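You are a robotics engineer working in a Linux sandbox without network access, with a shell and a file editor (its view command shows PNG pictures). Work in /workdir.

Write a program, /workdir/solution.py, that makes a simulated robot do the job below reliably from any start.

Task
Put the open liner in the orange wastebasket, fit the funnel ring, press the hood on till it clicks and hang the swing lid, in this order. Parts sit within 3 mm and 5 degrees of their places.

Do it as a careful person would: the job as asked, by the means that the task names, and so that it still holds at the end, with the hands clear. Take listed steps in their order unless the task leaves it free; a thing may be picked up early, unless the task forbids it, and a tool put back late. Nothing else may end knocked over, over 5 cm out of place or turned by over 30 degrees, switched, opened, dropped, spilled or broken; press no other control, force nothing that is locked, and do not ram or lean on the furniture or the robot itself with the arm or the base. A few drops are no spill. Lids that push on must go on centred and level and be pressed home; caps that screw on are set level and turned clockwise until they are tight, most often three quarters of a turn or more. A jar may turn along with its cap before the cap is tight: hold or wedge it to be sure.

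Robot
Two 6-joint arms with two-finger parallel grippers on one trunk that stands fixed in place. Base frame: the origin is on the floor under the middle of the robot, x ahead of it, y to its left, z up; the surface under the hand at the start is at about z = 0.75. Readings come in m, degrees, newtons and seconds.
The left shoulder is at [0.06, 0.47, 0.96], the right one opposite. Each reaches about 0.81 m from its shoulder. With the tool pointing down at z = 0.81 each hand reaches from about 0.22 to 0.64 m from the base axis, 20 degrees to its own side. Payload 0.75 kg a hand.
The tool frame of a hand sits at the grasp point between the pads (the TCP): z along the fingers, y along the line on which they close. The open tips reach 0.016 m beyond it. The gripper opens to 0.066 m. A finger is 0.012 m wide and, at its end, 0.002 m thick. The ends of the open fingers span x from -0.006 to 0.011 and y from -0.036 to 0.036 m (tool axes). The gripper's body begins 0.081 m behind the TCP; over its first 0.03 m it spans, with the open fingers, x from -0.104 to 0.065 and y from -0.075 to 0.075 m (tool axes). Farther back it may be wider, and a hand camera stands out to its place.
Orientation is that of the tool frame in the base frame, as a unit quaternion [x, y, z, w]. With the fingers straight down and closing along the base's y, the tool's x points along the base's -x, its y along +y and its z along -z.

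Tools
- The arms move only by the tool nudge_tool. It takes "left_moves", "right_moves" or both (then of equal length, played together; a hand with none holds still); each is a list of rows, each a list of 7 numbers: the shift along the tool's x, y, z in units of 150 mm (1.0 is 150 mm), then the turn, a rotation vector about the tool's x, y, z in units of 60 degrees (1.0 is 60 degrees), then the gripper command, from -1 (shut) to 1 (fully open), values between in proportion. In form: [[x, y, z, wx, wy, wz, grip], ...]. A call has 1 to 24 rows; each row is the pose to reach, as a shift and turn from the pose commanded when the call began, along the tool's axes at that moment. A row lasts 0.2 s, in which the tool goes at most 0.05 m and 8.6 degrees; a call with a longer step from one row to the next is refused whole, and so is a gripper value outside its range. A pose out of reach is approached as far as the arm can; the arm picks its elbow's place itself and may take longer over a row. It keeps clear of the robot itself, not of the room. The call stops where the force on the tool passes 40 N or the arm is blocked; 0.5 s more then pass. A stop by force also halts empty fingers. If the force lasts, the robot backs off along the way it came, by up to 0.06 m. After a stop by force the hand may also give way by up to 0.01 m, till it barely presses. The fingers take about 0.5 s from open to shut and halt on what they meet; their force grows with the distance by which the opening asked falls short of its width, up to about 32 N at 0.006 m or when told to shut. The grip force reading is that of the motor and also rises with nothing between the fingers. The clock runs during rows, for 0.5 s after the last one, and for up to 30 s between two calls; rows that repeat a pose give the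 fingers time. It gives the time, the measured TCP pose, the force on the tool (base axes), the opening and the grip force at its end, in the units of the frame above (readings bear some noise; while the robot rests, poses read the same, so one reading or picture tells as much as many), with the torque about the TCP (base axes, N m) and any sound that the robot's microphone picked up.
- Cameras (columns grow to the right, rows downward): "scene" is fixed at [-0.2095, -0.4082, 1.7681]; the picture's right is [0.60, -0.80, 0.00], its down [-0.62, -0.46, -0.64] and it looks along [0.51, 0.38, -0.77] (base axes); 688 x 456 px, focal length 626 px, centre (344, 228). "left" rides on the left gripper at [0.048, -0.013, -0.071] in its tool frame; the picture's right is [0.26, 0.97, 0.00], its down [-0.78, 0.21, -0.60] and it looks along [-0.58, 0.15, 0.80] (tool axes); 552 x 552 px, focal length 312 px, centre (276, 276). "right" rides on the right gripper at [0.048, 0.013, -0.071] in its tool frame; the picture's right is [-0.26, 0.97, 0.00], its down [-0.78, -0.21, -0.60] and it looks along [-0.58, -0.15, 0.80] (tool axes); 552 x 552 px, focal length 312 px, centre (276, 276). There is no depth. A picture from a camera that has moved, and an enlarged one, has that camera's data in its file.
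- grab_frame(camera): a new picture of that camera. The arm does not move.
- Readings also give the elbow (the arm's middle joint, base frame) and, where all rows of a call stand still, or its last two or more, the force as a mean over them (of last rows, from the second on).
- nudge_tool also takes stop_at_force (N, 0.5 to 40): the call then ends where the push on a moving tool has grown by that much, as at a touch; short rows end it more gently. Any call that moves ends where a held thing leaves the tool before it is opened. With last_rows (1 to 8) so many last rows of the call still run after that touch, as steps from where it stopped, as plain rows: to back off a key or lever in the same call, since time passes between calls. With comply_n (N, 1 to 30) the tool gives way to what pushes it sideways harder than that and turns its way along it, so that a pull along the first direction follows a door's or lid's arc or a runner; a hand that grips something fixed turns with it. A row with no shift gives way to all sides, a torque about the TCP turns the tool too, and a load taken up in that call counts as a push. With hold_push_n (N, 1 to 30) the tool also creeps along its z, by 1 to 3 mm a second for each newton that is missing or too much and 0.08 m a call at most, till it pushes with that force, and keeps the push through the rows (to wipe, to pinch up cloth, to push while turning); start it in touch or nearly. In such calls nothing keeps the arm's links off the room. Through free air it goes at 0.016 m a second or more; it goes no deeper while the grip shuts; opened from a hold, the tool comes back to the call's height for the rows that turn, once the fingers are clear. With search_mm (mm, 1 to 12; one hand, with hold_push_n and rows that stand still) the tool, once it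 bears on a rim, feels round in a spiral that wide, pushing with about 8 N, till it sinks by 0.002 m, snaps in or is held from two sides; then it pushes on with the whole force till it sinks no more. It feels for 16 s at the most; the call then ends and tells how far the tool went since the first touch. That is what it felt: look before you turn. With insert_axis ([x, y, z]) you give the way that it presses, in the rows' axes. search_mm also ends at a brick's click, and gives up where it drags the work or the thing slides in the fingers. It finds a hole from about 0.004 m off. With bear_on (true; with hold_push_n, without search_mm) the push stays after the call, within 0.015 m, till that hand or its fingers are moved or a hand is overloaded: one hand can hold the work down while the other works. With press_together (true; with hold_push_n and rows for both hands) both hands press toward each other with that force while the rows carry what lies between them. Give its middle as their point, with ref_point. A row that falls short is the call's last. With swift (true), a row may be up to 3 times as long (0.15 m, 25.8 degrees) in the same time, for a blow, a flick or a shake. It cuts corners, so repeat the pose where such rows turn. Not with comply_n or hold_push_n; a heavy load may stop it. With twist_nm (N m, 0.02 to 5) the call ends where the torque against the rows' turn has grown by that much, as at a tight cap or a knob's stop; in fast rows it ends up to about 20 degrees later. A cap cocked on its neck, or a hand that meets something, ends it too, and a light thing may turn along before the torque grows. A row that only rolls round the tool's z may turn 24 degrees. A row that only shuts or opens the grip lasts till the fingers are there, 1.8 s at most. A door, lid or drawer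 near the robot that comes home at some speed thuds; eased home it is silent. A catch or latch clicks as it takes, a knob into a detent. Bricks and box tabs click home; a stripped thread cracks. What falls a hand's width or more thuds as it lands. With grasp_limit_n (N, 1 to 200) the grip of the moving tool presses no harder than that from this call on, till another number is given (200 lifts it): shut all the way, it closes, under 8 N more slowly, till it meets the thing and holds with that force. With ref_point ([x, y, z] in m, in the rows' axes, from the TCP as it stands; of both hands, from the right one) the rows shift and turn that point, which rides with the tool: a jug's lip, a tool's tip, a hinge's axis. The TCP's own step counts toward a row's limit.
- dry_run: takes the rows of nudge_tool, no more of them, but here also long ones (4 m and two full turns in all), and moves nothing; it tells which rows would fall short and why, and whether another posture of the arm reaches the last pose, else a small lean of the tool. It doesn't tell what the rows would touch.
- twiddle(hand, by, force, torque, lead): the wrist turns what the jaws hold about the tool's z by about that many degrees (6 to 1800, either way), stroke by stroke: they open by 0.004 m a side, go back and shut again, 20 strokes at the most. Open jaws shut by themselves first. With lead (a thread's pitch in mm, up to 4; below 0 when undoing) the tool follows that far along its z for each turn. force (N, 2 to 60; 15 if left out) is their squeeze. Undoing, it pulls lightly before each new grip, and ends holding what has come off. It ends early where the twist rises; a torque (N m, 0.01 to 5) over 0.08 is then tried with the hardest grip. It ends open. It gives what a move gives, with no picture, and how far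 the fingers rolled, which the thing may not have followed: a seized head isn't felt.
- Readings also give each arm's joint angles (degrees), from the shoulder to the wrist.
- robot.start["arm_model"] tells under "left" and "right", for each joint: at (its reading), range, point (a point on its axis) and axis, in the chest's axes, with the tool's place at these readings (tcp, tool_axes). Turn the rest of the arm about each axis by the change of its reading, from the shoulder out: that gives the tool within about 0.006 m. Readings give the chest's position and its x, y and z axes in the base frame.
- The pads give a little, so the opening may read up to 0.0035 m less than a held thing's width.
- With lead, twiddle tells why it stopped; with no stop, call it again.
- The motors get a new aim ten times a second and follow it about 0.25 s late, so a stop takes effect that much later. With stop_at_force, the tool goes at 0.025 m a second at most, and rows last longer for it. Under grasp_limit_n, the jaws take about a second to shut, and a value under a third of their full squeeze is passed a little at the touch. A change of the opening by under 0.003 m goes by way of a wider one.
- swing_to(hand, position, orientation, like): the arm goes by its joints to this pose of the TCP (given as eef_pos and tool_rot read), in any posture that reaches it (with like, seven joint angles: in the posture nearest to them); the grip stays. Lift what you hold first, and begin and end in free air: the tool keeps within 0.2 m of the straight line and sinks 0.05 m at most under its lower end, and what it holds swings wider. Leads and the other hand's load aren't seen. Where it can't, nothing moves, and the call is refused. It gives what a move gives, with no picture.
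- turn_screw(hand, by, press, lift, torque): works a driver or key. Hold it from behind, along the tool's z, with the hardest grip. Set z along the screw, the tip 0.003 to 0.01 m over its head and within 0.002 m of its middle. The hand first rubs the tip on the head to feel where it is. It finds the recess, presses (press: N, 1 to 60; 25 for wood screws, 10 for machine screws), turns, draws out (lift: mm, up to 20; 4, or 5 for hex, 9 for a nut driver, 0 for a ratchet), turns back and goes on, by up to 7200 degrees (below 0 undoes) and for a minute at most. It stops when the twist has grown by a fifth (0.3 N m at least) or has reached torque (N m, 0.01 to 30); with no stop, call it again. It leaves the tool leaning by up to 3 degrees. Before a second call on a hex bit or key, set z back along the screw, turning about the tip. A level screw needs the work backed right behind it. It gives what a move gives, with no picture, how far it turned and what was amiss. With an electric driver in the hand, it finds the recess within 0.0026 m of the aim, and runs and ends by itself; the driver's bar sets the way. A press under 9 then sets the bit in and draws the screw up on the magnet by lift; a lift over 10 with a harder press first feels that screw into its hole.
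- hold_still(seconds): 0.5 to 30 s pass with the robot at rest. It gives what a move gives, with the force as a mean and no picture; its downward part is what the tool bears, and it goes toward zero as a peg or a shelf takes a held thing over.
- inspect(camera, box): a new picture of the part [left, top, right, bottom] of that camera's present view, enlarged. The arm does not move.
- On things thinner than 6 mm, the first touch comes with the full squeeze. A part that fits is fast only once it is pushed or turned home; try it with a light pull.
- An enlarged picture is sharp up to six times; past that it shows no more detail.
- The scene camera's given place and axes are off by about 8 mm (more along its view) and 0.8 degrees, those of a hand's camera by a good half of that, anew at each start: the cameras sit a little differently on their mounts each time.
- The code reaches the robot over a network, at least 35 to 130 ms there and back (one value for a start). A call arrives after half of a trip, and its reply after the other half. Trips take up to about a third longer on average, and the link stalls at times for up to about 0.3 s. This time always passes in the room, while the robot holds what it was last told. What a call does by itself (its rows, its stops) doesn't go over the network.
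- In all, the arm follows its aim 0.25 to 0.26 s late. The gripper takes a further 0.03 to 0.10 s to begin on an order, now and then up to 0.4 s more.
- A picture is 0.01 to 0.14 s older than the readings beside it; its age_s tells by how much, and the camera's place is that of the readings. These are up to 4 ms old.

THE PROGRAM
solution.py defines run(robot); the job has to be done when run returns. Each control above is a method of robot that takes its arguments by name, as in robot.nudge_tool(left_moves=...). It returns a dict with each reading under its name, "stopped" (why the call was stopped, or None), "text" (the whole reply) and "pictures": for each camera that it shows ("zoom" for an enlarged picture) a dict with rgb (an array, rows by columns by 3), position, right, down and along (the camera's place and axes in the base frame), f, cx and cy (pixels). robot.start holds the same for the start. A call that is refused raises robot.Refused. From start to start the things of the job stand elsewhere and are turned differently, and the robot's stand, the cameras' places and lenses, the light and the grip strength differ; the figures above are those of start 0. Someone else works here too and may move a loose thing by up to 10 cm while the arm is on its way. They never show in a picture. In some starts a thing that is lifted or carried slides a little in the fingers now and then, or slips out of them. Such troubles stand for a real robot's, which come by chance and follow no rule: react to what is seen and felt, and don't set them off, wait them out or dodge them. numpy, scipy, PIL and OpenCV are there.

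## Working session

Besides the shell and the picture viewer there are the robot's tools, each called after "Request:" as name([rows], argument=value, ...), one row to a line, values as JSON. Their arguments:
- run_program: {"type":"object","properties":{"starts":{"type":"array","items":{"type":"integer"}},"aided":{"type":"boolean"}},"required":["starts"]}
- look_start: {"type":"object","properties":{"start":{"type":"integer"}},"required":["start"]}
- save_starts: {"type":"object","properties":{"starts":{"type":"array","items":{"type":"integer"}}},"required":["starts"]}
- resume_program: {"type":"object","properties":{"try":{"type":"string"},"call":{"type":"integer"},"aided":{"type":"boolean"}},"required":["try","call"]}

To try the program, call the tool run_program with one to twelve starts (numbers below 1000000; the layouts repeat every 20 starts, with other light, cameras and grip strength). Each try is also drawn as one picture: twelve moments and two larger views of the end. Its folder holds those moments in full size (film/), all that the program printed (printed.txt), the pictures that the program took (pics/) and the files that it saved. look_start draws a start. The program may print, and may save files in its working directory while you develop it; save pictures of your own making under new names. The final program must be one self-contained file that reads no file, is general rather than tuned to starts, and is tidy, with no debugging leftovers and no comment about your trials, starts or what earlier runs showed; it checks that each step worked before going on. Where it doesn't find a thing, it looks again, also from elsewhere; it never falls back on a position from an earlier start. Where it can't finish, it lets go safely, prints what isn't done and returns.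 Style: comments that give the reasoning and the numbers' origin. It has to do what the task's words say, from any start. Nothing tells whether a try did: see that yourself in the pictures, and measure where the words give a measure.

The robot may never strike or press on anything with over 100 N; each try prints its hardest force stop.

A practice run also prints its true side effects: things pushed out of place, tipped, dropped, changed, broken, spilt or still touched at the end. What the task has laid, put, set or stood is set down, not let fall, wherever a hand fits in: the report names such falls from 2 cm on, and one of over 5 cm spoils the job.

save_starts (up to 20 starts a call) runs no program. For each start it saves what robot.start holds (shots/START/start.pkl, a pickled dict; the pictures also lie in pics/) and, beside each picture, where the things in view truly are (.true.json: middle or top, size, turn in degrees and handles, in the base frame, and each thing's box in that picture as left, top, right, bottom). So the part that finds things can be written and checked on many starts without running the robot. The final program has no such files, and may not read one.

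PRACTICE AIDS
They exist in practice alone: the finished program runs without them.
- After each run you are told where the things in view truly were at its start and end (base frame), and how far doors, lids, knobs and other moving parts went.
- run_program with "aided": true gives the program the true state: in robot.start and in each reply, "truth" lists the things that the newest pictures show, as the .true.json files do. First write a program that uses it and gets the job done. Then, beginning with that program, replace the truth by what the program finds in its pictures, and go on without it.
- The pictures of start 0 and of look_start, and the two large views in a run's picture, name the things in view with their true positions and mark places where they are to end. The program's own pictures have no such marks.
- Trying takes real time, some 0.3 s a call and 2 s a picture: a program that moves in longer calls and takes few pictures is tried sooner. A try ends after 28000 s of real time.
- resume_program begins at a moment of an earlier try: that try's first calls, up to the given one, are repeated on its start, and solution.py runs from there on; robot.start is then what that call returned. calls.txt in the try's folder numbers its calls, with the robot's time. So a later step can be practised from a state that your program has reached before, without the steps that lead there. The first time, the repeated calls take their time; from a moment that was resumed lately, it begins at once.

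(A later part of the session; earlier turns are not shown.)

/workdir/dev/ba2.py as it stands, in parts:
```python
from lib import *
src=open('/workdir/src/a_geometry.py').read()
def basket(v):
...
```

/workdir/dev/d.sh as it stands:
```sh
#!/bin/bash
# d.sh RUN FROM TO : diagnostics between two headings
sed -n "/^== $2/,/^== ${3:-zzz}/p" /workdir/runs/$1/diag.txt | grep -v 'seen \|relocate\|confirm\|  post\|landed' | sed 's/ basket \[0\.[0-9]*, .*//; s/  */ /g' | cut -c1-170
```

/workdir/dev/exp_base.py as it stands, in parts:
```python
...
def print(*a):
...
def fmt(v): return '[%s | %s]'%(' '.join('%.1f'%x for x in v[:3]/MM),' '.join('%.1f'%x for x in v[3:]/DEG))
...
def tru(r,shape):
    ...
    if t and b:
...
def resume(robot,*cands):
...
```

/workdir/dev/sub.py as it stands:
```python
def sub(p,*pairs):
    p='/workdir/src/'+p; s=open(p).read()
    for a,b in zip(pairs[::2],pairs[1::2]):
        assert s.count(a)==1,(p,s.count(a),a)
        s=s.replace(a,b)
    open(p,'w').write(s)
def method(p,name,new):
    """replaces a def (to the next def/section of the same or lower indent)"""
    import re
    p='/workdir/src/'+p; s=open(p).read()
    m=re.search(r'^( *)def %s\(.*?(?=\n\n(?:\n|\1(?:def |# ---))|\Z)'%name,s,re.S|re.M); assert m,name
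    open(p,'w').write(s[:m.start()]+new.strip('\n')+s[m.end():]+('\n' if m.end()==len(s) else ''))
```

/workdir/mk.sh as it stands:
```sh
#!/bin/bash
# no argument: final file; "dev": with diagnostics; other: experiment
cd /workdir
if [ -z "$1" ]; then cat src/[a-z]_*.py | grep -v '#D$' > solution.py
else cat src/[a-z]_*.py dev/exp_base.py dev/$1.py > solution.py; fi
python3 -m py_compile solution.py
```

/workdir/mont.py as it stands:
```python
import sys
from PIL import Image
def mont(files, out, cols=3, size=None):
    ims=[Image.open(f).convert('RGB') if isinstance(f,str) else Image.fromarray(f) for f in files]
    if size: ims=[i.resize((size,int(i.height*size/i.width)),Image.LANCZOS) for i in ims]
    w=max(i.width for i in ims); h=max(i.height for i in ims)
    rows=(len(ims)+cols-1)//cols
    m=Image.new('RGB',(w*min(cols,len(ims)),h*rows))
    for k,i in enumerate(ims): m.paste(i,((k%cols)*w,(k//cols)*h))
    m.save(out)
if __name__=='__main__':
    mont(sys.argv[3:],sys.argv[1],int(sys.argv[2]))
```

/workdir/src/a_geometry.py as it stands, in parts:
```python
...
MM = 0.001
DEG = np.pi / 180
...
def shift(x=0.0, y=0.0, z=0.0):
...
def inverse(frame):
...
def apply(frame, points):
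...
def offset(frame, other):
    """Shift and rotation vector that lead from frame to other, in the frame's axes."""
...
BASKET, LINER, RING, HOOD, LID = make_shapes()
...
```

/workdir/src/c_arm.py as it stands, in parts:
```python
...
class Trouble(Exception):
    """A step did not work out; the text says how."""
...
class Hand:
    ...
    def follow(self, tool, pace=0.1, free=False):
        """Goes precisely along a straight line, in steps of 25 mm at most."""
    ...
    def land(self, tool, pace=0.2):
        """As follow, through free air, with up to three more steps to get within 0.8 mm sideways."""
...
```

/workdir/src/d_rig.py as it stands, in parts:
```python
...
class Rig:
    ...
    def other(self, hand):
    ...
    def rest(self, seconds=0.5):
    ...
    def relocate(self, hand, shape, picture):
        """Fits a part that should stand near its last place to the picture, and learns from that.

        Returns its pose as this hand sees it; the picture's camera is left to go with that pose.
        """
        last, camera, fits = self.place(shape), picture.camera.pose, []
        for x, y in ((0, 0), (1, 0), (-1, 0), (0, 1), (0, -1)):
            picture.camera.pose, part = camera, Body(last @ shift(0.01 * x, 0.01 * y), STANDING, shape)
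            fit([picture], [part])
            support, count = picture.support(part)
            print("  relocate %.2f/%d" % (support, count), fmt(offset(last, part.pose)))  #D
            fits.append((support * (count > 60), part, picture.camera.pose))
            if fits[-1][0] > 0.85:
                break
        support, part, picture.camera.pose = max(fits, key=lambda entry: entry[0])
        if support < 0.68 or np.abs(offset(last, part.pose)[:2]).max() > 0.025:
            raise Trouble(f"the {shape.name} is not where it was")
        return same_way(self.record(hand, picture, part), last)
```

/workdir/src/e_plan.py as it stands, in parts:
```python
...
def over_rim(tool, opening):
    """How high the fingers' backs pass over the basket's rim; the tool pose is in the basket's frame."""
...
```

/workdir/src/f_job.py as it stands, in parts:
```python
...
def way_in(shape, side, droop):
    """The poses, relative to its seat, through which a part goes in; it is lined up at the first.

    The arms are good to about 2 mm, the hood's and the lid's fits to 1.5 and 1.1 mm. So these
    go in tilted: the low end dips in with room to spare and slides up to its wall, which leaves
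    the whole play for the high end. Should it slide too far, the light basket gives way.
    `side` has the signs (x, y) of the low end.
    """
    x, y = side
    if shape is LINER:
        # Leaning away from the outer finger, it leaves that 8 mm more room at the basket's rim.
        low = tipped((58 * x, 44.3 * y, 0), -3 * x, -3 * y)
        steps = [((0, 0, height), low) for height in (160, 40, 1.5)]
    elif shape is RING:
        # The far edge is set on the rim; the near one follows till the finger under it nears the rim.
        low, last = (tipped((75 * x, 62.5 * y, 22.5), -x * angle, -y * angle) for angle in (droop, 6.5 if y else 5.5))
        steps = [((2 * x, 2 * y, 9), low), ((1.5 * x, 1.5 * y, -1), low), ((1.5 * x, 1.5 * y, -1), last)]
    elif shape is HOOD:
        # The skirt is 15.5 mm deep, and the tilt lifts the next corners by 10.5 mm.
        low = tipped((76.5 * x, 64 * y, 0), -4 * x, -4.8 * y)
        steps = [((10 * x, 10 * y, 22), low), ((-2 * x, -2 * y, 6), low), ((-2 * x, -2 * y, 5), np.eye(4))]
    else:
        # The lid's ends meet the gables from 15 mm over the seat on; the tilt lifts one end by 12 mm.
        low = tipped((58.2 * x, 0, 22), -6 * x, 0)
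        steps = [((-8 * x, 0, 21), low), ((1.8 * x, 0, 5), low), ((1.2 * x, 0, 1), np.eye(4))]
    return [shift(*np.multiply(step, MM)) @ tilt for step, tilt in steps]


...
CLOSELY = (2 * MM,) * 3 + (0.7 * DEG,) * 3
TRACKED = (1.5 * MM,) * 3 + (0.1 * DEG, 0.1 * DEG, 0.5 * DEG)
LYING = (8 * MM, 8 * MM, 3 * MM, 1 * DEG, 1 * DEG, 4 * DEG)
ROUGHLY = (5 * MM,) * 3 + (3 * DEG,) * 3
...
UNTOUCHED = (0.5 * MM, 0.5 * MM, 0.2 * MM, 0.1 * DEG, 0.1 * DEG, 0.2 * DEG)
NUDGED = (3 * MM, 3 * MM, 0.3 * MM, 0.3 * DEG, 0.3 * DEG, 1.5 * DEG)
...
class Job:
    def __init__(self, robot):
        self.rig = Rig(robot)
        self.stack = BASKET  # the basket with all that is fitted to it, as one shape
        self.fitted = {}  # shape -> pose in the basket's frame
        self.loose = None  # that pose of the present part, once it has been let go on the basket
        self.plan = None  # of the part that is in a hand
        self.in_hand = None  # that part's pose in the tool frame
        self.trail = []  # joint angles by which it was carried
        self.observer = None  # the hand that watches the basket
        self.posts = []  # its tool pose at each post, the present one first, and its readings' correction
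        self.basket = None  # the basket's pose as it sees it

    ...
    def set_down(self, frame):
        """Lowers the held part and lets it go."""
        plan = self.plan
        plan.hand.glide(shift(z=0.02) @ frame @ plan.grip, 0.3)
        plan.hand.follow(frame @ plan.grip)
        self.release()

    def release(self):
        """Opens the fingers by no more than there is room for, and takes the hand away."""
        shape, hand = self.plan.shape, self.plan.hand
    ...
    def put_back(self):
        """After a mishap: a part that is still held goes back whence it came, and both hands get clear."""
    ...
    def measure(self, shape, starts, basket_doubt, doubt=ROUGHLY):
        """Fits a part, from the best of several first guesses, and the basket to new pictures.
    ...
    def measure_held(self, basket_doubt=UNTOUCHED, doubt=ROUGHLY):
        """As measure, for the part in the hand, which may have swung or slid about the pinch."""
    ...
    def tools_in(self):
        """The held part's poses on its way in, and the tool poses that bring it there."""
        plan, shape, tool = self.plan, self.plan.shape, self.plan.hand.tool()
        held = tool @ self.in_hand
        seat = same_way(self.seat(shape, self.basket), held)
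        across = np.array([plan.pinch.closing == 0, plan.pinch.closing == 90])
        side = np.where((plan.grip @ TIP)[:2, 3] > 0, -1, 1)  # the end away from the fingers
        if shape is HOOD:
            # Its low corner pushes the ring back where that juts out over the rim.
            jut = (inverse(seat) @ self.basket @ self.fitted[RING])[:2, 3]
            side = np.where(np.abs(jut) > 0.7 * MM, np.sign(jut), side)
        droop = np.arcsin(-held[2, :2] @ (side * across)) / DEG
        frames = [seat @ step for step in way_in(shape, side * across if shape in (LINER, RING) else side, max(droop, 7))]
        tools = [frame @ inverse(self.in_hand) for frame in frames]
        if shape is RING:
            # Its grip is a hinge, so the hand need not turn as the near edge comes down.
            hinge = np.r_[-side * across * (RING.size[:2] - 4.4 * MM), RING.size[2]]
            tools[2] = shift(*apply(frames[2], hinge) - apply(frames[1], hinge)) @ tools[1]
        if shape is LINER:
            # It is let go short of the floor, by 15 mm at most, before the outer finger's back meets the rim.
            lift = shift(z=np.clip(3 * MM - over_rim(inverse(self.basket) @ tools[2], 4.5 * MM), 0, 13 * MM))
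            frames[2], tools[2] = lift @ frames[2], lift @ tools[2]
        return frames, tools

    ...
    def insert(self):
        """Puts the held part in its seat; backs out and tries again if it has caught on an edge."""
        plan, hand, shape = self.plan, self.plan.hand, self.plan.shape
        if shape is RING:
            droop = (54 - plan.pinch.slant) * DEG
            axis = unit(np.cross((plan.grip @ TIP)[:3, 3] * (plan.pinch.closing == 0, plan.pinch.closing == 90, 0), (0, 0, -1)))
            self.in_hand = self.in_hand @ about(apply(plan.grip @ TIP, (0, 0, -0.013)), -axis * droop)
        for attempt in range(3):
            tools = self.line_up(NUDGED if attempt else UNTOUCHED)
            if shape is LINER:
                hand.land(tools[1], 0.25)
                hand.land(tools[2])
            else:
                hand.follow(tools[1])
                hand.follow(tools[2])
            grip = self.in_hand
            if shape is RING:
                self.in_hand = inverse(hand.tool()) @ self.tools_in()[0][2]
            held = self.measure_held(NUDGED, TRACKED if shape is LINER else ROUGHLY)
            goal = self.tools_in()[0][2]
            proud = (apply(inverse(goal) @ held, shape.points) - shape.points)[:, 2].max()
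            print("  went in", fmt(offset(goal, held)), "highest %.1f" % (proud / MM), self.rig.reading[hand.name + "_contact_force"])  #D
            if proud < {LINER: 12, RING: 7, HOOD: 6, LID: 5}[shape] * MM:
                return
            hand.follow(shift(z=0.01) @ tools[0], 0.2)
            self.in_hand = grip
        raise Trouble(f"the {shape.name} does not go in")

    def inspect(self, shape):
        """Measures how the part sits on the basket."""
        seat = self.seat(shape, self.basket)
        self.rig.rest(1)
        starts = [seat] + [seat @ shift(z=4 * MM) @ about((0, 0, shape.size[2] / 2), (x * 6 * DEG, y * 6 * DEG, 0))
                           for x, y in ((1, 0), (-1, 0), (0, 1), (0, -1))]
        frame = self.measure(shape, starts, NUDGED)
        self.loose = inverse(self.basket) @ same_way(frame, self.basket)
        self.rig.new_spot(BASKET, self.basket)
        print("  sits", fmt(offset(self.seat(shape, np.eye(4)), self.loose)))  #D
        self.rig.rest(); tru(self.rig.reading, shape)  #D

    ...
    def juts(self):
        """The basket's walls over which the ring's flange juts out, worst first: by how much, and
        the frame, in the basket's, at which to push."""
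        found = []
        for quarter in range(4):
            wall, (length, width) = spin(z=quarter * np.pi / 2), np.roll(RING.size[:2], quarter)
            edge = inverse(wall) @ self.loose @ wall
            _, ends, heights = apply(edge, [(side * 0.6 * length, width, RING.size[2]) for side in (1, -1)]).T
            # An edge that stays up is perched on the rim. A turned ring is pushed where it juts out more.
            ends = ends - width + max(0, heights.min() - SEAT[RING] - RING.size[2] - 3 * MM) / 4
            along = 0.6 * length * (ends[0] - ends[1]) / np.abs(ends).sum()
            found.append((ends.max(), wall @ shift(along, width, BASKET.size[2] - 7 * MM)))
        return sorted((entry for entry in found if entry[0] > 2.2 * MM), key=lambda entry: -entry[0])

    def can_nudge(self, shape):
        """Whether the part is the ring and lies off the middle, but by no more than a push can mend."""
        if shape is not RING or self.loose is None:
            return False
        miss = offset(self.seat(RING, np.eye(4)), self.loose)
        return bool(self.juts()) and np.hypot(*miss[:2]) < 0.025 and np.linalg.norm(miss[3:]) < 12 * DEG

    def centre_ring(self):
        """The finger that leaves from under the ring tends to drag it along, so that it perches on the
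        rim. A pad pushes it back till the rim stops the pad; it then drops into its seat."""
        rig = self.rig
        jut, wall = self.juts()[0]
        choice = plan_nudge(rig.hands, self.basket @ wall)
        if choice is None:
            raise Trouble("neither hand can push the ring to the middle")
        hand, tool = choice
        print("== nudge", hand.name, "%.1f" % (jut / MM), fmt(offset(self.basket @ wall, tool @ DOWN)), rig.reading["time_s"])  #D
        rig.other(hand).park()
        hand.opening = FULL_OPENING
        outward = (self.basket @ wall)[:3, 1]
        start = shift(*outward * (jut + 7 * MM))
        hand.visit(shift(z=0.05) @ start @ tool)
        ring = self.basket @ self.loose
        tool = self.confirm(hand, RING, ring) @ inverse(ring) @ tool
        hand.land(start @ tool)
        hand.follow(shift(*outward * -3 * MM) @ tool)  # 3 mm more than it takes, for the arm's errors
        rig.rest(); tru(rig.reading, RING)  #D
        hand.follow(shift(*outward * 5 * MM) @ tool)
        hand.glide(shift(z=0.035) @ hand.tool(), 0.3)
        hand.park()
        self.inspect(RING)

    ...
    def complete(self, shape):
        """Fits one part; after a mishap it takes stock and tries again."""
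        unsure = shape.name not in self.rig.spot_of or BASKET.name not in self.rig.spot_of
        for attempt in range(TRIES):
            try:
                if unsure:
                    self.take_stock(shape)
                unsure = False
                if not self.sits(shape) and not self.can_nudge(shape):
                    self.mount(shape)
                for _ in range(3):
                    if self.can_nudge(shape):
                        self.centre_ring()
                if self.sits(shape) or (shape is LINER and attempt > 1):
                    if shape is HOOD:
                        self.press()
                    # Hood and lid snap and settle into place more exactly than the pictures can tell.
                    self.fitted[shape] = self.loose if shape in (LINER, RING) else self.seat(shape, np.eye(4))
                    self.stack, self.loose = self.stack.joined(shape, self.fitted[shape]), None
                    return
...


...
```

```bash
cd /workdir && cat > dev/s.sh <<'E'
#!/bin/bash
# s.sh RUN... : summary
for r in "$@"; do echo "#### $r"; grep -v 'seen \|relocate\|  post\|landed\|  @\|confirm\|  fit \|tint\|width' /workdir/runs/$r/diag.txt | awk '/in hand/{skip=1;next} /TRUE/{if(skip){skip=0;next}} /  miss/{n++;next} /  push/{skip=1;p=$0;next} {if(n){printf "(%d looks)",n;n=0}; if(p){print p;p=""}; print}' | sed 's/ basket \[0\.[0-9]*, .*//; s/  */ /g' | cut -c1-150; done
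E
chmod +x dev/s.sh; dev/s.sh $(ls runs | tail -3)
```

```text
#### 024_start100
== liner ['l 48,46/0 l 0 t -4 c1'] 53.6
(2 looks) went in [2.7 1.1 -0.1 | 0.1 0.1 0.3] highest 0.1 [0.5, -0.6, 0.2]
 sits [3.8 1.9 0.4 | 0.3 0.1 -1.4]
 TRUE liner [ -5. -1. -13.] yaw tilt 0 0.886
The liner sits askew; once more.
== liner ['l 45,46/-8 l 8 t 1 c9'] 149.2
(3 looks) went in [-1.8 1.6 0.2 | 0.4 -0.1 0.7] highest 0.6 [-1.9, 0.0, -0.9]
 sits [2.1 -0.8 0.4 | 0.2 0.2 -4.2]
 TRUE liner [ -3. 1.1 -13. ] yaw tilt 0 0.886
The liner sits askew; once more.
== liner ['l 45,46/0 l 8 t 4 c3'] 265.7
(2 looks) went in [3.4 -0.2 -1.7 | 0.0 -0.2 -0.3] highest -1.4 [-1.1, 2.4, -1.0]
 sits [3.3 -3.3 -1.8 | -0.9 0.1 -1.7]
 TRUE liner [ -2. 0. -13.] yaw tilt 0 0.886
== funnel ring ['r 0,47/40 l 0 t 999 c18'] 370.6
Trouble: the wastebasket is not where it was.
== funnel ring ['r 0,47/40 l 0 t 999 c18'] 420.4
Trouble: the wastebasket is not where it was.
== funnel ring ['r 0,47/40 l 0 t 999 c18'] 461.4
Trouble: the wastebasket is not where it was.
== funnel ring ['r 0,47/40 l 0 t 999 c18'] 501.0
Trouble: the wastebasket is not where it was.
== funnel ring ['r 20,52/30 l 0 t-153 c18'] 580.1
Trouble: the wastebasket is not where it was.
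Giving up: the funnel ring is not in place after 5 tries.
Not done: funnel ring, hood, swing lid
cpu 167
#### 024_start107
== liner ['l 35,46/0 l32 t -2 c13'] 49.9
(2 looks) went in [-1.2 -2.1 -0.9 | 0.1 0.1 0.2] highest -0.8 [1.0, -1.7, -0.7]
 sits [5.0 -2.1 -2.1 | -0.7 -0.3 -0.7]
 TRUE liner [ -3. -0.9 -13. ] yaw tilt 0 0.886
The liner sits askew; once more.
== liner ['r 60,-35/-8 l 0 t 1 c5'] 170.0
(3 looks) went in [1.6 1.7 -1.8 | -0.1 0.0 0.0] highest -1.7 [0.9, 1.0, -0.9]
 sits [0.4 0.7 0.3 | 0.0 0.3 -0.0]
 TRUE liner [ -0. -1. -13.] yaw tilt 0 0.886
== funnel ring ['r 65,0/30 l24 t -46 c15'] 300.4
(3 looks) went in [-1.8 -0.2 2.4 | -0.6 1.0 0.7] highest 4.3 [-2.8, -1.1, -0.5]
 sits [2.9 0.1 -0.4 | -0.6 0.4 0.2]
 TRUE funnel ring [-3. 0.1 65. ] yaw 0.0 tilt 0 0 
== nudge right 3.2 [-5.2 -34.8 10.7 | -12.5 -12.5 178.6] 427.2
 TRUE funnel ring [ 1. -0. 65.] yaw 0.0 tilt 1 1 
 sits [-1.1 0.1 -0.6 | -0.5 0.4 -0.3]
 TRUE funnel ring [ 1. -0. 65.] yaw 0.0 tilt 0 0 
== hood ['r 61,0/0 l 0 t 74 c0'] 476.2
(2 looks) went in [-2.0 -4.0 3.0 | 6.0 -0.1 0.2] highest 10.1 [4.7, 0.6, 5.1]
(2 looks) went in [-2.4 -2.1 0.0 | -0.3 -0.4 -0.1] highest 0.9 [0.0, -0.7, -1.1]
 sits [-0.0 0.5 2.4 | -0.4 0.2 -0.3]
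 TRUE hood [ 0. 0. 92.] yaw 0.0 tilt 0 0 
 press [55.0 -57.0 18.0 | 25.1 25.0 87.2] [-55.0 57.0 18.0 | -23.1 17.5 163.2]
 push 0.75 [1.0, -1.2, 7.7] [-0.9, -0.7, 7.6] [ 2.1 -0.8 4.4] [1.5 2. 4.3]
 !! 345 nudge_tool snap None
 push 1.0 [-4.3, 3.1, 6.1] [-3.2, -3.0, 8.3] [ 2.1 -0.4 3.8] [1.6 2.1 3.7]
== swing lid ['l 0,0/0 l40 t 4 c8'] 682.2
(3 looks) went in [-1.6 0.3 1.4 | -0.4 -0.1 -0.0] highest 1.8 [2.5, -5.7, 0.8]
 sits [-0.6 0.5 0.8 | -0.0 0.2 -0.0]
 TRUE swing lid [ 0. 0. 106.] yaw 0.0 tilt 0 0 
Done.
cpu 128
#### 024_start112
== liner ['l 48,46/0 l 0 t 7 c0', 'r -45,46/0 l 8 t -89 c6'] 51.1
(2 looks) went in [-0.4 -0.2 -1.5 | -0.4 0.4 -0.1] highest -0.9 [2.1, 4.0, -0.7]
 sits [-7.2 -4.1 3.6 | -1.0 1.8 3.1]
 TRUE liner [ 0.8 -1.2 -13. ] yaw tilt 0 0.886
The liner sits askew; once more.
== liner ['r -48,46/0 l 0 t -3 c1'] 240.7
Trouble: the liner is not in the fingers.
 sits [-4.5 13.9 0.2 | 3.6 0.2 0.6]
 TRUE liner [ 2.6 -2.5 -13. ] yaw tilt 0 0.886
== liner ['r 60,35/0 l 0 t -1 c4'] 330.2
(2 looks) went in [2.9 -0.9 1.8 | 0.1 -0.1 0.3] highest 2.1 [-1.8, -2.7, -0.3]
 sits [-4.0 5.2 5.1 | 6.9 -0.1 3.9]
== funnel ring ['r 0,47/40 l16 t -12 c12'] 434.2
(2 looks) went in [-0.4 -0.6 2.2 | -1.1 0.4 0.1] highest 3.9 [-0.5, 0.1, -0.4]
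 sits [4.3 4.1 0.8 | 2.6 -1.6 0.2]
 TRUE funnel ring [-3.7 -3.4 66. ] yaw 0.0 tilt 3 0 
== nudge right 3.7 [3.0 -34.9 11.3 | 8.0 -0.0 -0.0] 541.9
 TRUE funnel ring [-1.7 -3.7 65. ] yaw 0.0 tilt 3 1 
 sits [4.6 4.6 0.9 | 3.4 -2.2 0.2]
 TRUE funnel ring [-2.7 -3.5 66. ] yaw 0.0 tilt 4 0 
== nudge right 3.7 [3.0 -34.9 11.3 | 8.0 -0.0 -0.0] 589.0
 TRUE funnel ring [-2.7 -3.5 66. ] yaw 0.0 tilt 5 1 
 sits [4.4 4.1 1.0 | 2.5 -1.6 0.1]
 TRUE funnel ring [-3.7 -3.4 66. ] yaw 0.0 tilt 3 0 
== nudge right 3.8 [3.0 -34.9 11.3 | 8.0 -0.0 -0.0] 632.2
 TRUE funnel ring [-0.7 -3.9 66. ] yaw 0.0 tilt 3 2 
 sits [4.6 4.4 1.0 | 3.2 -2.1 0.1]
 TRUE funnel ring [-3.6 -3.4 66. ] yaw 0.0 tilt 4 0 
The funnel ring sits askew; once more.
== nudge right 3.8 [3.0 -34.9 11.3 | 8.0 -0.0 -0.0] 678.4
 TRUE funnel ring [-2.7 -3.6 65. ] yaw 0.0 tilt 4 1 
 sits [4.5 4.2 1.0 | 2.9 -1.9 0.2]
 TRUE funnel ring [-3.6 -3.4 66. ] yaw 0.0 tilt 3 0 
== nudge right 3.8 [3.0 -34.9 11.3 | 8.0 -0.0 -0.0] 719.5
 TRUE funnel ring [-1.5 -2.8 66. ] yaw 0.0 tilt 4 2 
 sits [4.0 3.2 0.5 | 2.4 -1.5 -0.3]
 TRUE funnel ring [-2.7 -3.6 66. ] yaw 0.0 tilt 2 0 
== nudge right 3.5 [3.0 -34.9 11.3 | 8.0 -0.0 -0.0] 763.7
 TRUE funnel ring [-1.7 -3.8 65. ] yaw 0.0 tilt 3 1 
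 sits [4.5 4.3 0.9 | 2.9 -1.8 0.2]
 TRUE funnel ring [-2.7 -3.6 66. ] yaw 0.0 tilt 3 0 
The funnel ring sits askew; once more.
== nudge right 3.8 [3.0 -34.9 11.3 | 8.0 -0.0 -0.0] 807.2
 TRUE funnel ring [-2.7 -3.6 65. ] yaw 0.0 tilt 4 1 
 sits [4.1 3.8 1.1 | 2.0 -1.0 0.1]
 TRUE funnel ring [-3.6 -3.5 66. ] yaw 1.0 tilt 2 0 
== nudge right 3.8 [3.0 -34.9 11.3 | 8.0 -0.0 -0.0] 854.8
 TRUE funnel ring [-2.6 -3.6 66. ] yaw 0.0 tilt 3 1 
 sits [4.1 3.5 1.3 | 1.8 -0.9 0.1]
 TRUE funnel ring [-3.6 -3.5 66. ] yaw 0.0 tilt 2 0 
== nudge right 3.8 [3.0 -34.9 11.3 | 8.0 -0.0 -0.0] 894.5
 TRUE funnel ring [-1.5 -2.8 66. ] yaw 0.0 tilt 3 2 
 sits [4.8 4.4 1.0 | 3.4 -2.2 0.2]
 TRUE funnel ring [-3.6 -3.5 66. ] yaw 0.0 tilt 4 0 
The funnel ring sits askew; once more.
== nudge right 3.9 [3.0 -34.9 11.3 | 8.0 -0.0 -0.0] 937.6
 TRUE funnel ring [-1.6 -3.8 66. ] yaw 0.0 tilt 4 1 
 sits [4.7 4.5 1.0 | 3.2 -2.0 0.3]
 TRUE funnel ring [-3.6 -3.5 66. ] yaw 0.0 tilt 4 0 
== nudge right 4.0 [3.0 -34.9 11.3 | 8.0 -0.0 -0.0] 981.2
 TRUE funnel ring [-1.5 -3.8 66. ] yaw 0.0 tilt 4 1 
 sits [5.4 5.3 1.2 | 5.1 -3.5 0.3]
 TRUE funnel ring [-4.7 -4.4 66. ] yaw 0.0 tilt 6 0 
== nudge right 4.1 [3.0 -34.9 11.3 | 8.0 -0.0 -0.0] 1025.8
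 TRUE funnel ring [-2.7 -4.7 66. ] yaw 0.0 tilt 7 1 
 sits [4.3 3.6 1.3 | 1.9 -0.9 0.1]
 TRUE funnel ring [-3.5 -3.5 66. ] yaw 0.0 tilt 2 0 
The funnel ring sits askew; once more.
== nudge right 4.0 [3.0 -34.9 11.3 | 8.0 -0.0 -0.0] 1067.5
 TRUE funnel ring [-1.5 -3.8 66. ] yaw 0.0 tilt 3 2 
 sits [4.5 3.6 0.8 | 3.1 -1.6 -0.2]
 TRUE funnel ring [-2.5 -3.7 66. ] yaw 0.0 tilt 3 0 
== nudge right 3.9 [3.0 -34.9 11.3 | 8.0 -0.0 -0.0] 1110.1
 TRUE funnel ring [-1.4 -2.8 65. ] yaw 0.0 tilt 4 1 
 sits [4.1 3.5 1.2 | 1.7 -0.6 0.1]
 TRUE funnel ring [-3.5 -3.5 66. ] yaw 0.0 tilt 2 0 
== nudge right 3.9 [3.0 -34.9 11.3 | 8.0 -0.0 -0.0] 1150.4
 TRUE funnel ring [-1.5 -3.8 65. ] yaw 0.0 tilt 2 2 
 sits [4.2 3.7 1.0 | 1.7 -0.6 0.2]
 TRUE funnel ring [-3.4 -2.6 66. ] yaw 0.0 tilt 2 0 
The funnel ring sits askew; once more.
Giving up: the funnel ring is not in place after 5 tries.
Not done: funnel ring, hood, swing lid
cpu 131
```

```bash
cd /workdir && for r in 100 107 112; do echo "## $r"; dev/d.sh 024_start$r liner funnel | grep -v "  fit\| fit\|tint\|miss\|@\|width" | cut -c1-110| awk '/in hand/{sub(/ in hand \[[^]]*\]/,""); printf "%s",$0; next} {print}' | sed 's/ yaw tilt / t/'; done
```

```text
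## 100
== liner ['l 48,46/0 l 0 t -4 c1'] 53.6
 at [5.2 3.7 177.3 | 1.8 0.5 5.6] 0.0015 TRUE liner [ -5. -3. 162.] t0 1.062
 at [0.3 -0.7 160.2 | 2.5 -0.4 -1.8] 0.0014 TRUE liner [ 1. 3. 146.] t0 1.047
 at [2.7 1.1 3.7 | 3.1 0.1 0.3] 0.0014 TRUE liner [ -4. 2. -10.] t0 0.892
 went in [2.7 1.1 -0.1 | 0.1 0.1 0.3] highest 0.1 [0.5, -0.6, 0.2]
 sits [3.8 1.9 0.4 | 0.3 0.1 -1.4]
 TRUE liner [ -5. -1. -13.] t0 0.886
The liner sits askew; once more.
== liner ['l 45,46/-8 l 8 t 1 c9'] 149.2
 at [5.9 24.8 168.2 | 15.1 -0.6 6.2] 0.0014 TRUE liner [ -6.2 -9.9 152. ] t0 1.061
 at [-4.5 10.3 164.0 | 2.2 -1.0 -8.1] 0.0014 TRUE liner [ 5.9 -8.1 149. ] t0 1.05
 at [-0.4 -0.2 164.0 | 3.1 -0.0 0.1] 0.0014 TRUE liner [ 0.1 3. 149. ] t0 1.05
 at [-1.8 1.5 4.1 | 3.4 -0.1 0.7] 0.0014 TRUE liner [ -4. 1.1 -11. ] t0 0.89
 went in [-1.8 1.6 0.2 | 0.4 -0.1 0.7] highest 0.6 [-1.9, 0.0, -0.9]
 sits [2.1 -0.8 0.4 | 0.2 0.2 -4.2]
 TRUE liner [ -3. 1.1 -13. ] t0 0.886
The liner sits askew; once more.
== liner ['l 45,46/0 l 8 t 4 c3'] 265.7
 at [-0.9 12.8 174.8 | 6.8 -0.8 -1.0] 0.0014 TRUE liner [ 0.9 -6. 160. ] t0 1.063
 at [-0.9 2.5 161.3 | 2.5 0.6 -1.2] 0.0014 TRUE liner [ 1. -0. 147.] t0 1.048
 at [3.4 -0.1 2.1 | 3.0 -0.2 -0.3] 0.0014 TRUE liner [ -3. 2.1 -10. ] t0 0.891
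 went in [3.4 -0.2 -1.7 | 0.0 -0.2 -0.3] highest -1.4 [-1.1, 2.4, -1.0]
 sits [3.3 -3.3 -1.8 | -0.9 0.1 -1.7]
 TRUE liner [ -2. 0. -13.] t0 0.886
== funnel ring ['r 0,47/40 l 0 t 999 c18'] 370.6
## 107
== liner ['l 35,46/0 l32 t -2 c13'] 49.9
 at [11.5 -1.9 180.0 | 3.9 2.7 10.3] 0.0014 TRUE liner [-12.8 5.5 166. ] t0 1.07
 at [-0.5 -1.1 163.1 | 2.8 0.2 -0.3] 0.0014 TRUE liner [ 0.1 4. 149. ] t0 1.05
 at [-1.2 -2.1 15.2 | 3.1 0.1 0.2] 0.0014 TRUE liner [1.2 6. 2. ] t0 0.904
 went in [-1.2 -2.1 -0.9 | 0.1 0.1 0.2] highest -0.8 [1.0, -1.7, -0.7]
 sits [5.0 -2.1 -2.1 | -0.7 -0.3 -0.7]
 TRUE liner [ -3. -0.9 -13. ] t0 0.886
The liner sits askew; once more.
== liner ['r 60,-35/-8 l 0 t 1 c5'] 170.0
 at [-21.2 2.7 169.4 | 1.3 11.1 1.6] 0.0014 TRUE liner [ 10.9 -2.4 154. ] t0 1.063
 at [-3.6 -1.7 164.0 | -0.7 3.6 -1.8] 0.0014 TRUE liner [ 0. 1. 149.] t0 1.054
 at [0.6 -2.9 165.2 | -0.5 2.9 -0.5] 0.0014 TRUE liner [ -2.9 2.1 150. ] t0 1.053
 at [1.6 1.7 3.8 | -0.1 3.0 0.0] 0.0014 TRUE liner [ -3. -0.9 -10. ] t0 0.893
 went in [1.6 1.7 -1.8 | -0.1 0.0 0.0] highest -1.7 [0.9, 1.0, -0.9]
 sits [0.4 0.7 0.3 | 0.0 0.3 -0.0]
 TRUE liner [ -0. -1. -13.] t0 0.886
== funnel ring ['r 65,0/30 l24 t -46 c15'] 300.4
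## 112
== liner ['l 48,46/0 l 0 t 7 c0', 'r -45,46/0 l 8 t -89 c6'] 51.1
 at [-0.4 6.4 179.4 | 3.2 -0.9 1.3] 0.0012 TRUE liner [ -0.4 3.1 166. ] t0 1.067
 at [1.2 2.2 161.4 | 3.3 0.1 1.8] 0.0012 TRUE liner [ 2. -0.4 148. ] t0 1.049
 at [-0.4 -0.2 2.3 | 2.6 0.4 -0.1] 0.0012 TRUE liner [ 0.6 -2.2 -10. ] t0 0.891
 went in [-0.4 -0.2 -1.5 | -0.4 0.4 -0.1] highest -0.9 [2.1, 4.0, -0.7]
 sits [-7.2 -4.1 3.6 | -1.0 1.8 3.1]
 TRUE liner [ 0.8 -1.2 -13. ] t0 0.886
The liner sits askew; once more.
== liner ['r -48,46/0 l 0 t -3 c1'] 240.7
Trouble: the liner is not in the fingers.
 sits [-4.5 13.9 0.2 | 3.6 0.2 0.6]
 TRUE liner [ 2.6 -2.5 -13. ] t0 0.886
== liner ['r 60,35/0 l 0 t -1 c4'] 330.2
 at [4.1 -11.3 179.3 | -1.1 -4.7 -0.8] 0.0014 TRUE liner [ -1.6 12.5 166. ] t0 1.069
 at [2.8 -1.6 163.0 | 0.8 -3.6 1.3] 0.0014 TRUE liner [ -0.4 3.1 149. ] t0 1.05
 at [2.8 -0.9 6.6 | 0.1 -3.1 0.3] 0.0014 TRUE liner [ 1. -0.2 -7. ] t0 0.894
 went in [2.9 -0.9 1.8 | 0.1 -0.1 0.3] highest 2.1 [-1.8, -2.7, -0.3]
 sits [-4.0 5.2 5.1 | 6.9 -0.1 3.9]
== funnel ring ['r 0,47/40 l16 t -12 c12'] 434.2
```

```bash
cd /workdir && sed -n '/^== funnel/,$p' runs/024_start100/diag.txt | cut -c1-100 | head -24; grep -h relocate runs/024_start1{07,12}/diag.txt | awk '{printf "%s ",$2}'; cd dev; python3 - <<'E'
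from lib import *
L=pickle.load(open('/workdir/runs/024_start100/log.pkl','rb'))
z=[r['pictures']['zoom']['rgb'] for n,kw,r in L if n=='inspect']
mont(z[-3:],'/workdir/v/see.png',3,size=450)
E
```

```text
== funnel ring ['r 0,47/40 l 0 t 999 c18'] 370.6
  relocate 0.67/489 [3.5 5.6 0.0 | -0.0 -0.0 0.4]
  relocate 0.67/489 [3.6 5.6 0.0 | -0.0 -0.0 0.4]
  relocate 0.65/488 [0.2 5.6 0.0 | -0.0 -0.0 0.5]
  relocate 0.67/489 [3.6 5.8 0.0 | -0.0 -0.0 0.4]
  relocate 0.66/493 [3.3 3.8 0.0 | -0.0 -0.0 -0.1]
Trouble: the wastebasket is not where it was.
  @ 207 take_stock
  seen right funnel ring 3 [0.8 -0.3 1.9 | -0.3 -0.1 -0.0]
  seen left wastebasket 7 [-0.0 0.0 0.3 | 0.6 -0.2 0.0]
== funnel ring ['r 0,47/40 l 0 t 999 c18'] 420.4
  relocate 0.67/488 [3.9 5.9 0.0 | -0.0 -0.0 -0.1]
  relocate 0.67/488 [4.0 5.9 0.0 | -0.0 -0.0 -0.1]
  relocate 0.67/488 [3.8 5.8 0.0 | -0.0 -0.0 -0.1]
  relocate 0.67/488 [3.9 6.0 0.0 | -0.0 -0.0 -0.1]
  relocate 0.66/492 [3.8 4.6 0.0 | -0.0 -0.0 -0.5]
Trouble: the wastebasket is not where it was.
  @ 220 take_stock
  seen right funnel ring 3 [0.2 -0.2 1.7 | -0.2 -0.0 -0.0]
  seen left wastebasket 7 [0.3 -0.3 0.3 | 0.4 -0.2 -0.0]
== funnel ring ['r 0,47/40 l 0 t 999 c18'] 461.4
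  relocate 0.66/488 [3.9 6.6 0.0 | -0.0 -0.0 -0.2]
  relocate 0.66/488 [4.0 6.7 0.0 | -0.0 -0.0 -0.2]
  relocate 0.66/488 [3.8 6.6 0.0 | -0.0 -0.0 -0.2]
0.96/262 0.97/323 0.90/383 0.82/426 0.82/426 0.82/426 0.82/426 0.82/426 0.98/390 0.89/428 0.96/282 0.89/535 0.83/524 0.83/524 0.83/524 0.83/524 0.83/524 0.73/382 0.73/382 0.73/382 0.73/382 0.73/382 0.83/551 0.71/550 0.83/551 0.83/551 0.37/546 0.83/557 0.82/557 0.83/557 0.83/557 0.83/557 0.93/165 0.83/329 0.83/329 0.70/328 0.83/329 0.70/329 0.85/274 0.96/399 0.82/420 0.82/420 0.82/420 0.82/420 0.82/420 0.92/337 0.90/439 0.71/417 0.71/417 0.71/417 0.71/417 0.71/417 0.73/429 0.63/429 0.73/429 0.73/429 0.73/429 0.83/309 0.87/316 
```

View /workdir/v/see.png

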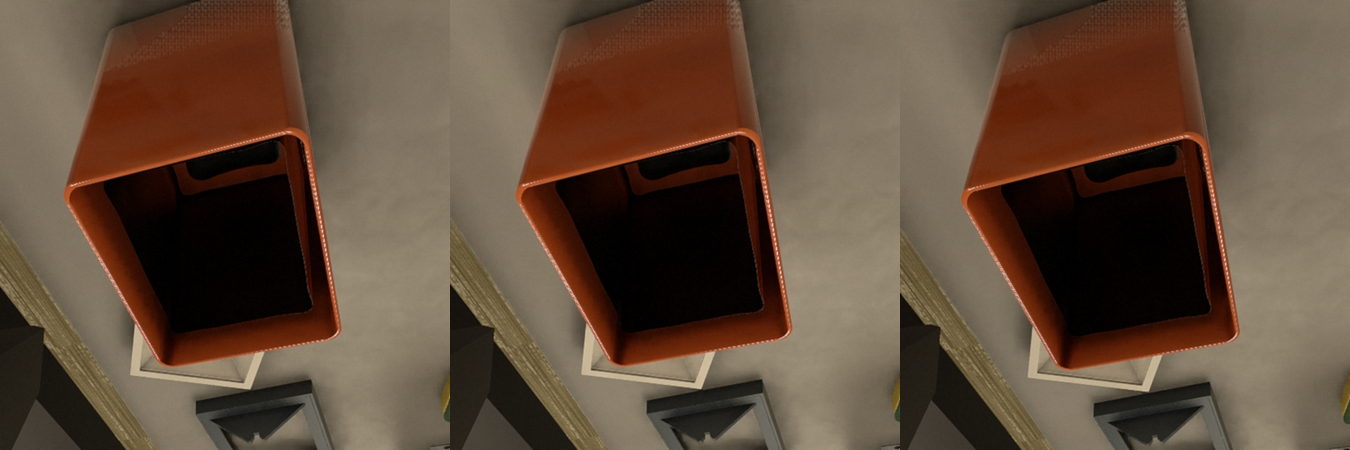

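```bash
cd /workdir/dev && python3 - <<'E'
from sub import *
method('a_geometry.py','joined','''
    def joined(self, other, frame, edges=True):
        """The basket's shape with a part fixed on top, whose colour is then the one to look for.

        The basket hides what is under 0.13 m. A ring's edges are dropped once it is covered,
        since the hood may have pushed it.
        """
        both = copy.copy(self)
        both.colour, both.painted = other.colour, apply(frame, other.painted)
        both.painted = both.painted[both.painted[:, :, 2].min(1) > 0.13]
        both.triangles = np.concatenate([self.triangles, apply(frame, other.triangles)])
        both.size = np.abs(both.triangles).max((0, 1))
        added = {"points": apply(frame, other.points), "sharp": other.sharp, "tints": other.tints,
                 **{name: getattr(other, name) @ frame[:3, :3].T for name in ("along", "face_a", "face_b")}}
        old, new = self.tints != "white", (added["points"][:, 2] > 0.125) & edges
        for name, values in added.items():
            setattr(both, name, np.concatenate([getattr(self, name)[old], values[new]]))
        return both
''')
sub('d_rig.py','''            if fits[-1][0] > 0.85:
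''','''            if max(entry[0] for entry in fits) > (0.85 if len(fits) < 3 else 0.75):
''','''        if support < 0.68 or''','''        if support < 0.62 or''')
method('f_job.py','line_up','''
    def line_up(self, step, basket_doubt, doubt=ROUGHLY, sideways=2.5 * MM):
        """Measures and corrects the held part till it is at this step of its way in; returns the tool poses."""
        hand = self.plan.hand
        for attempt in range(5):
            held = self.measure_held(basket_doubt if attempt == 0 else UNTOUCHED, doubt)
            frames, tools = self.tools_in()
            miss = offset(frames[step], held)
            print("  miss", fmt(miss))  #D
            # The demand eases from try to try, since the joints' friction sets a limit.
            if np.abs(miss / (sideways, sideways, 2.5 * MM, *(1.5 * DEG,) * 3)).max() < 1 + attempt / 4:
                return tools
            hand.land(tools[step])
        raise Trouble(f"the {self.plan.shape.name} cannot be lined up")
''')
sub('f_job.py','''            tools = self.line_up(NUDGED if attempt else UNTOUCHED)
            if shape is LINER:
                hand.land(tools[1], 0.25)
                hand.land(tools[2])
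            else:
                hand.follow(tools[1])
                hand.follow(tools[2])
            grip = self.in_hand
''','''            tools = self.line_up(0, NUDGED if attempt else UNTOUCHED)
            if shape is LINER:  # it has room to spare, but nothing guides it to the middle
                hand.land(tools[1], 0.25)
                self.line_up(1, NUDGED, TRACKED, 1.2 * MM)
                return
            hand.follow(tools[1])
            hand.follow(tools[2])
            grip = self.in_hand
''',
'''            held = self.measure_held(NUDGED, TRACKED if shape is LINER else ROUGHLY)
''','''            held = self.measure_held(NUDGED)
''',
'''{LINER: 12, RING: 7, HOOD: 6, LID: 5}''','''{RING: 7, HOOD: 6, LID: 5}''',
'''for height in (160, 40, 1.5)]''','''for height in (160, 3.5)]''',
'''            lift = shift(z=np.clip(3 * MM - over_rim(inverse(self.basket) @ tools[2], 4.5 * MM), 0, 13 * MM))
            frames[2], tools[2] = lift @ frames[2], lift @ tools[2]
''','''            lift = shift(z=np.clip(2 * MM - over_rim(inverse(self.basket) @ tools[1], 4.5 * MM), 0, 11 * MM))
            frames[1], tools[1] = lift @ frames[1], lift @ tools[1]
''',
'''TRACKED = (1.5 * MM,) * 3''','''TRACKED = (2.5 * MM, 2.5 * MM, 1.5 * MM)''',
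'''+ (0.1 * DEG, 0.1 * DEG, 0.5 * DEG)
LYING''','''+ (0.1 * DEG, 0.1 * DEG, 0.7 * DEG)
LYING''',
'''        frame = self.measure(shape, starts, NUDGED)
''','''        # Only the liner's mouth shows, which is enough since it stands on the basket's floor.
        frame = self.measure(shape, [seat], NUDGED, NUDGED) if shape is LINER else self.measure(shape, starts, NUDGED)
''',
'''self.stack.joined(shape, self.fitted[shape]), None''','''self.stack.joined(shape, self.fitted[shape], shape is not LINER), None''',
'''            found.append((ends.max(), wall @ shift(along, width, BASKET.size[2] - 7 * MM)))''',
'''            found.append((ends.max(), wall @ shift(along, width, BASKET.size[2] - 10 * MM)))''',
'''        jut, wall = self.juts()[0]
''','''        juts = self.juts()
        jut, wall = juts[self.nudges % len(juts)]  # a push that did not help is not repeated at once
        self.nudges += 1
''',
'''        hand.land(start @ tool)
        hand.follow(shift(*outward * -3 * MM) @ tool)  # 3 mm more than it takes, for the arm's errors
''','''        # The pad goes 2.5 mm farther than it takes, for the arm's errors. Then it wipes down, which
        # levels a ring whose far corner has dropped behind the rim and would jam there.
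        hand.land(shift(z=7 * MM) @ start @ tool)
        hand.follow(shift(z=6 * MM) @ shift(*outward * -2.5 * MM) @ tool)
        rig.rest(); tru(rig.reading, RING)  #D
        hand.follow(shift(*outward * -2.5 * MM) @ tool)
''',
'''        if shape is not RING or self.loose is None:
''','''        if shape is not RING or self.loose is None or self.nudges >= 4:
''',
'''                for _ in range(3):
                    if self.can_nudge(shape):
                        self.centre_ring()
''','''                while self.can_nudge(shape):
                    self.centre_ring()
''',
'''        self.release()
        self.inspect(shape)
''','''        self.release()
        self.nudges = 0
        self.inspect(shape)
''',
'''        self.trail = []  # joint angles by which it was carried
''','''        self.trail = []  # joint angles by which it was carried
        self.nudges = 0  # how often it has been pushed since it was let go
''')
E
grep "  @" ../runs/024_start112/diag.txt | head -20 | tr '\n' ';'; cat > exp11.py <<'E'
def main(robot):
    job,_=resume(robot,('024_start112',CALL)); job.nudges=0
    job.inspect(RING)
    try:
        for s in (RING,HOOD,LID): job.complete(s)
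    except Trouble as t: print('giving up',t)
    job.put_back()
TRIES=2
E
```

```text
  @ 16 complete;  @ 16 pick;  @ 34 release;  @ 64 pick;  @ 76 insert;  @ 103 release;  @ 107 inspect;  @ 122 pick;  @ 134 take_stock;  @ 134 release;  @ 142 inspect;  @ 159 pick;  @ 171 insert;  @ 200 release;  @ 204 inspect;  @ 211 complete;  @ 219 pick;  @ 234 insert;  @ 259 release;  @ 263 inspect;
```

```bash
cd /workdir && sed -i 's/CALL/263/' dev/exp11.py && grep -n "^TRACKED" src/f_job.py && ./mk.sh exp11
```

```text
47:TRACKED = (2.5 * MM, 2.5 * MM, 1.5 * MM) + (0.1 * DEG, 0.1 * DEG, 0.7 * DEG)
```

Request:
resume_program(try="024_start112", call=263, aided=true)

```text
start 112: the program ran to its end; ended at 859 s after 150 calls; force stops 0; side effects: none; picture: runs/025_start112/film.png
truly, at the start (base frame, m): open liner middle [0.37, 0.105, 0.808]; desk bin top [0.341, -0.09, 0.754], turned 11.0 degrees; funnel ring middle [0.42, -0.305, 0.762], turned 24.0 degrees; swing lid middle [0.314, 0.299, 0.772], turned -21.0 degrees; basket hood middle [0.406, -0.535, 0.778], turned 146.0 degrees; orange wastebasket middle [0.341, -0.09, 0.825], turned 11.0 degrees; sponge middle [0.65, -0.44, 0.766]; spray bottle trigger middle [0.813, -0.44, 0.975], turned to -0.0 degrees (shut 0.0, open 20.0); paper cup middle [0.67, 0.02, 0.806], turned -90.0 degrees
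truly, at the end (base frame, m): open liner middle [0.343, -0.09, 0.813]; desk bin top [0.342, -0.089, 0.754], turned 10.0 degrees; funnel ring middle [0.341, -0.09, 0.89], turned 10.0 degrees; swing lid middle [0.314, 0.299, 0.772], turned -21.0 degrees; basket hood middle [0.406, -0.535, 0.778], turned 146.0 degrees; basket leaflet middle [0.521, 0.487, 0.857], turned -87.0 degrees
truly, parts that move: spray bottle trigger turns from 0 (shut) to 20 (open) degrees: -0 at the start, -0 to -0 on the way, -0 at the end
resumed ('024_start112', 263) 0.00
Trouble: the wastebasket is not where it was.
Trouble: the hood and the basket do not show as they should.
giving up the hood is not in place after 2 tries
cpu 64
```

```bash
cd /workdir && dev/s.sh $(ls runs | tail -1)
```

```text
#### 025_start112
resumed ('024_start112', 263) 0.00
 sits [4.3 4.1 0.9 | 2.5 -1.6 0.2]
 TRUE funnel ring [-3.7 -3.4 66. ] yaw 0.0 tilt 3 0 
== nudge right 3.7 [3.0 -34.9 11.3 | 8.0 -0.0 -0.0] 541.9
 TRUE funnel ring [ 0.6 -2.1 65. ] yaw 1.0 tilt 0 0 
 TRUE funnel ring [ 0.6 -2.1 66. ] yaw 1.0 tilt 0 0 
 sits [0.3 2.4 -0.4 | 0.4 0.2 1.0]
 TRUE funnel ring [ 0.6 -2.1 65. ] yaw 1.0 tilt 0 0 
== nudge right 3.0 [5.2 -34.8 10.7 | 8.0 8.0 0.6] 591.8
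 TRUE funnel ring [ 0.2 1. 66. ] yaw 1.0 tilt 0 0 
 TRUE funnel ring [ 0.5 3. 65. ] yaw 1.0 tilt 1 1 
 sits [0.6 -1.3 -0.6 | 0.4 0.4 0.9]
 TRUE funnel ring [ 0.2 1. 65. ] yaw 1.0 tilt 0 0 
== nudge right 2.2 [-7.3 -34.7 9.8 | -24.8 -12.4 176.7] 640.5
 TRUE funnel ring [-0.2 -1. 66. ] yaw 1.0 tilt 0 0 
 TRUE funnel ring [ 0.6 -2.1 66. ] yaw 1.0 tilt 0 0 
 sits [0.6 1.6 -1.0 | 0.5 0.4 0.6]
 TRUE funnel ring [ 0.6 -2.1 65. ] yaw 1.0 tilt 0 0 
== hood ['r 61,0/0 l 0 t 45 c0'] 690.2
Trouble: the wastebasket is not where it was.
== hood ['r 61,0/0 l 0 t 45 c0'] 733.4
(2 looks)Trouble: the hood and the basket do not show as they should.
giving up the hood is not in place after 2 tries
cpu 64
```

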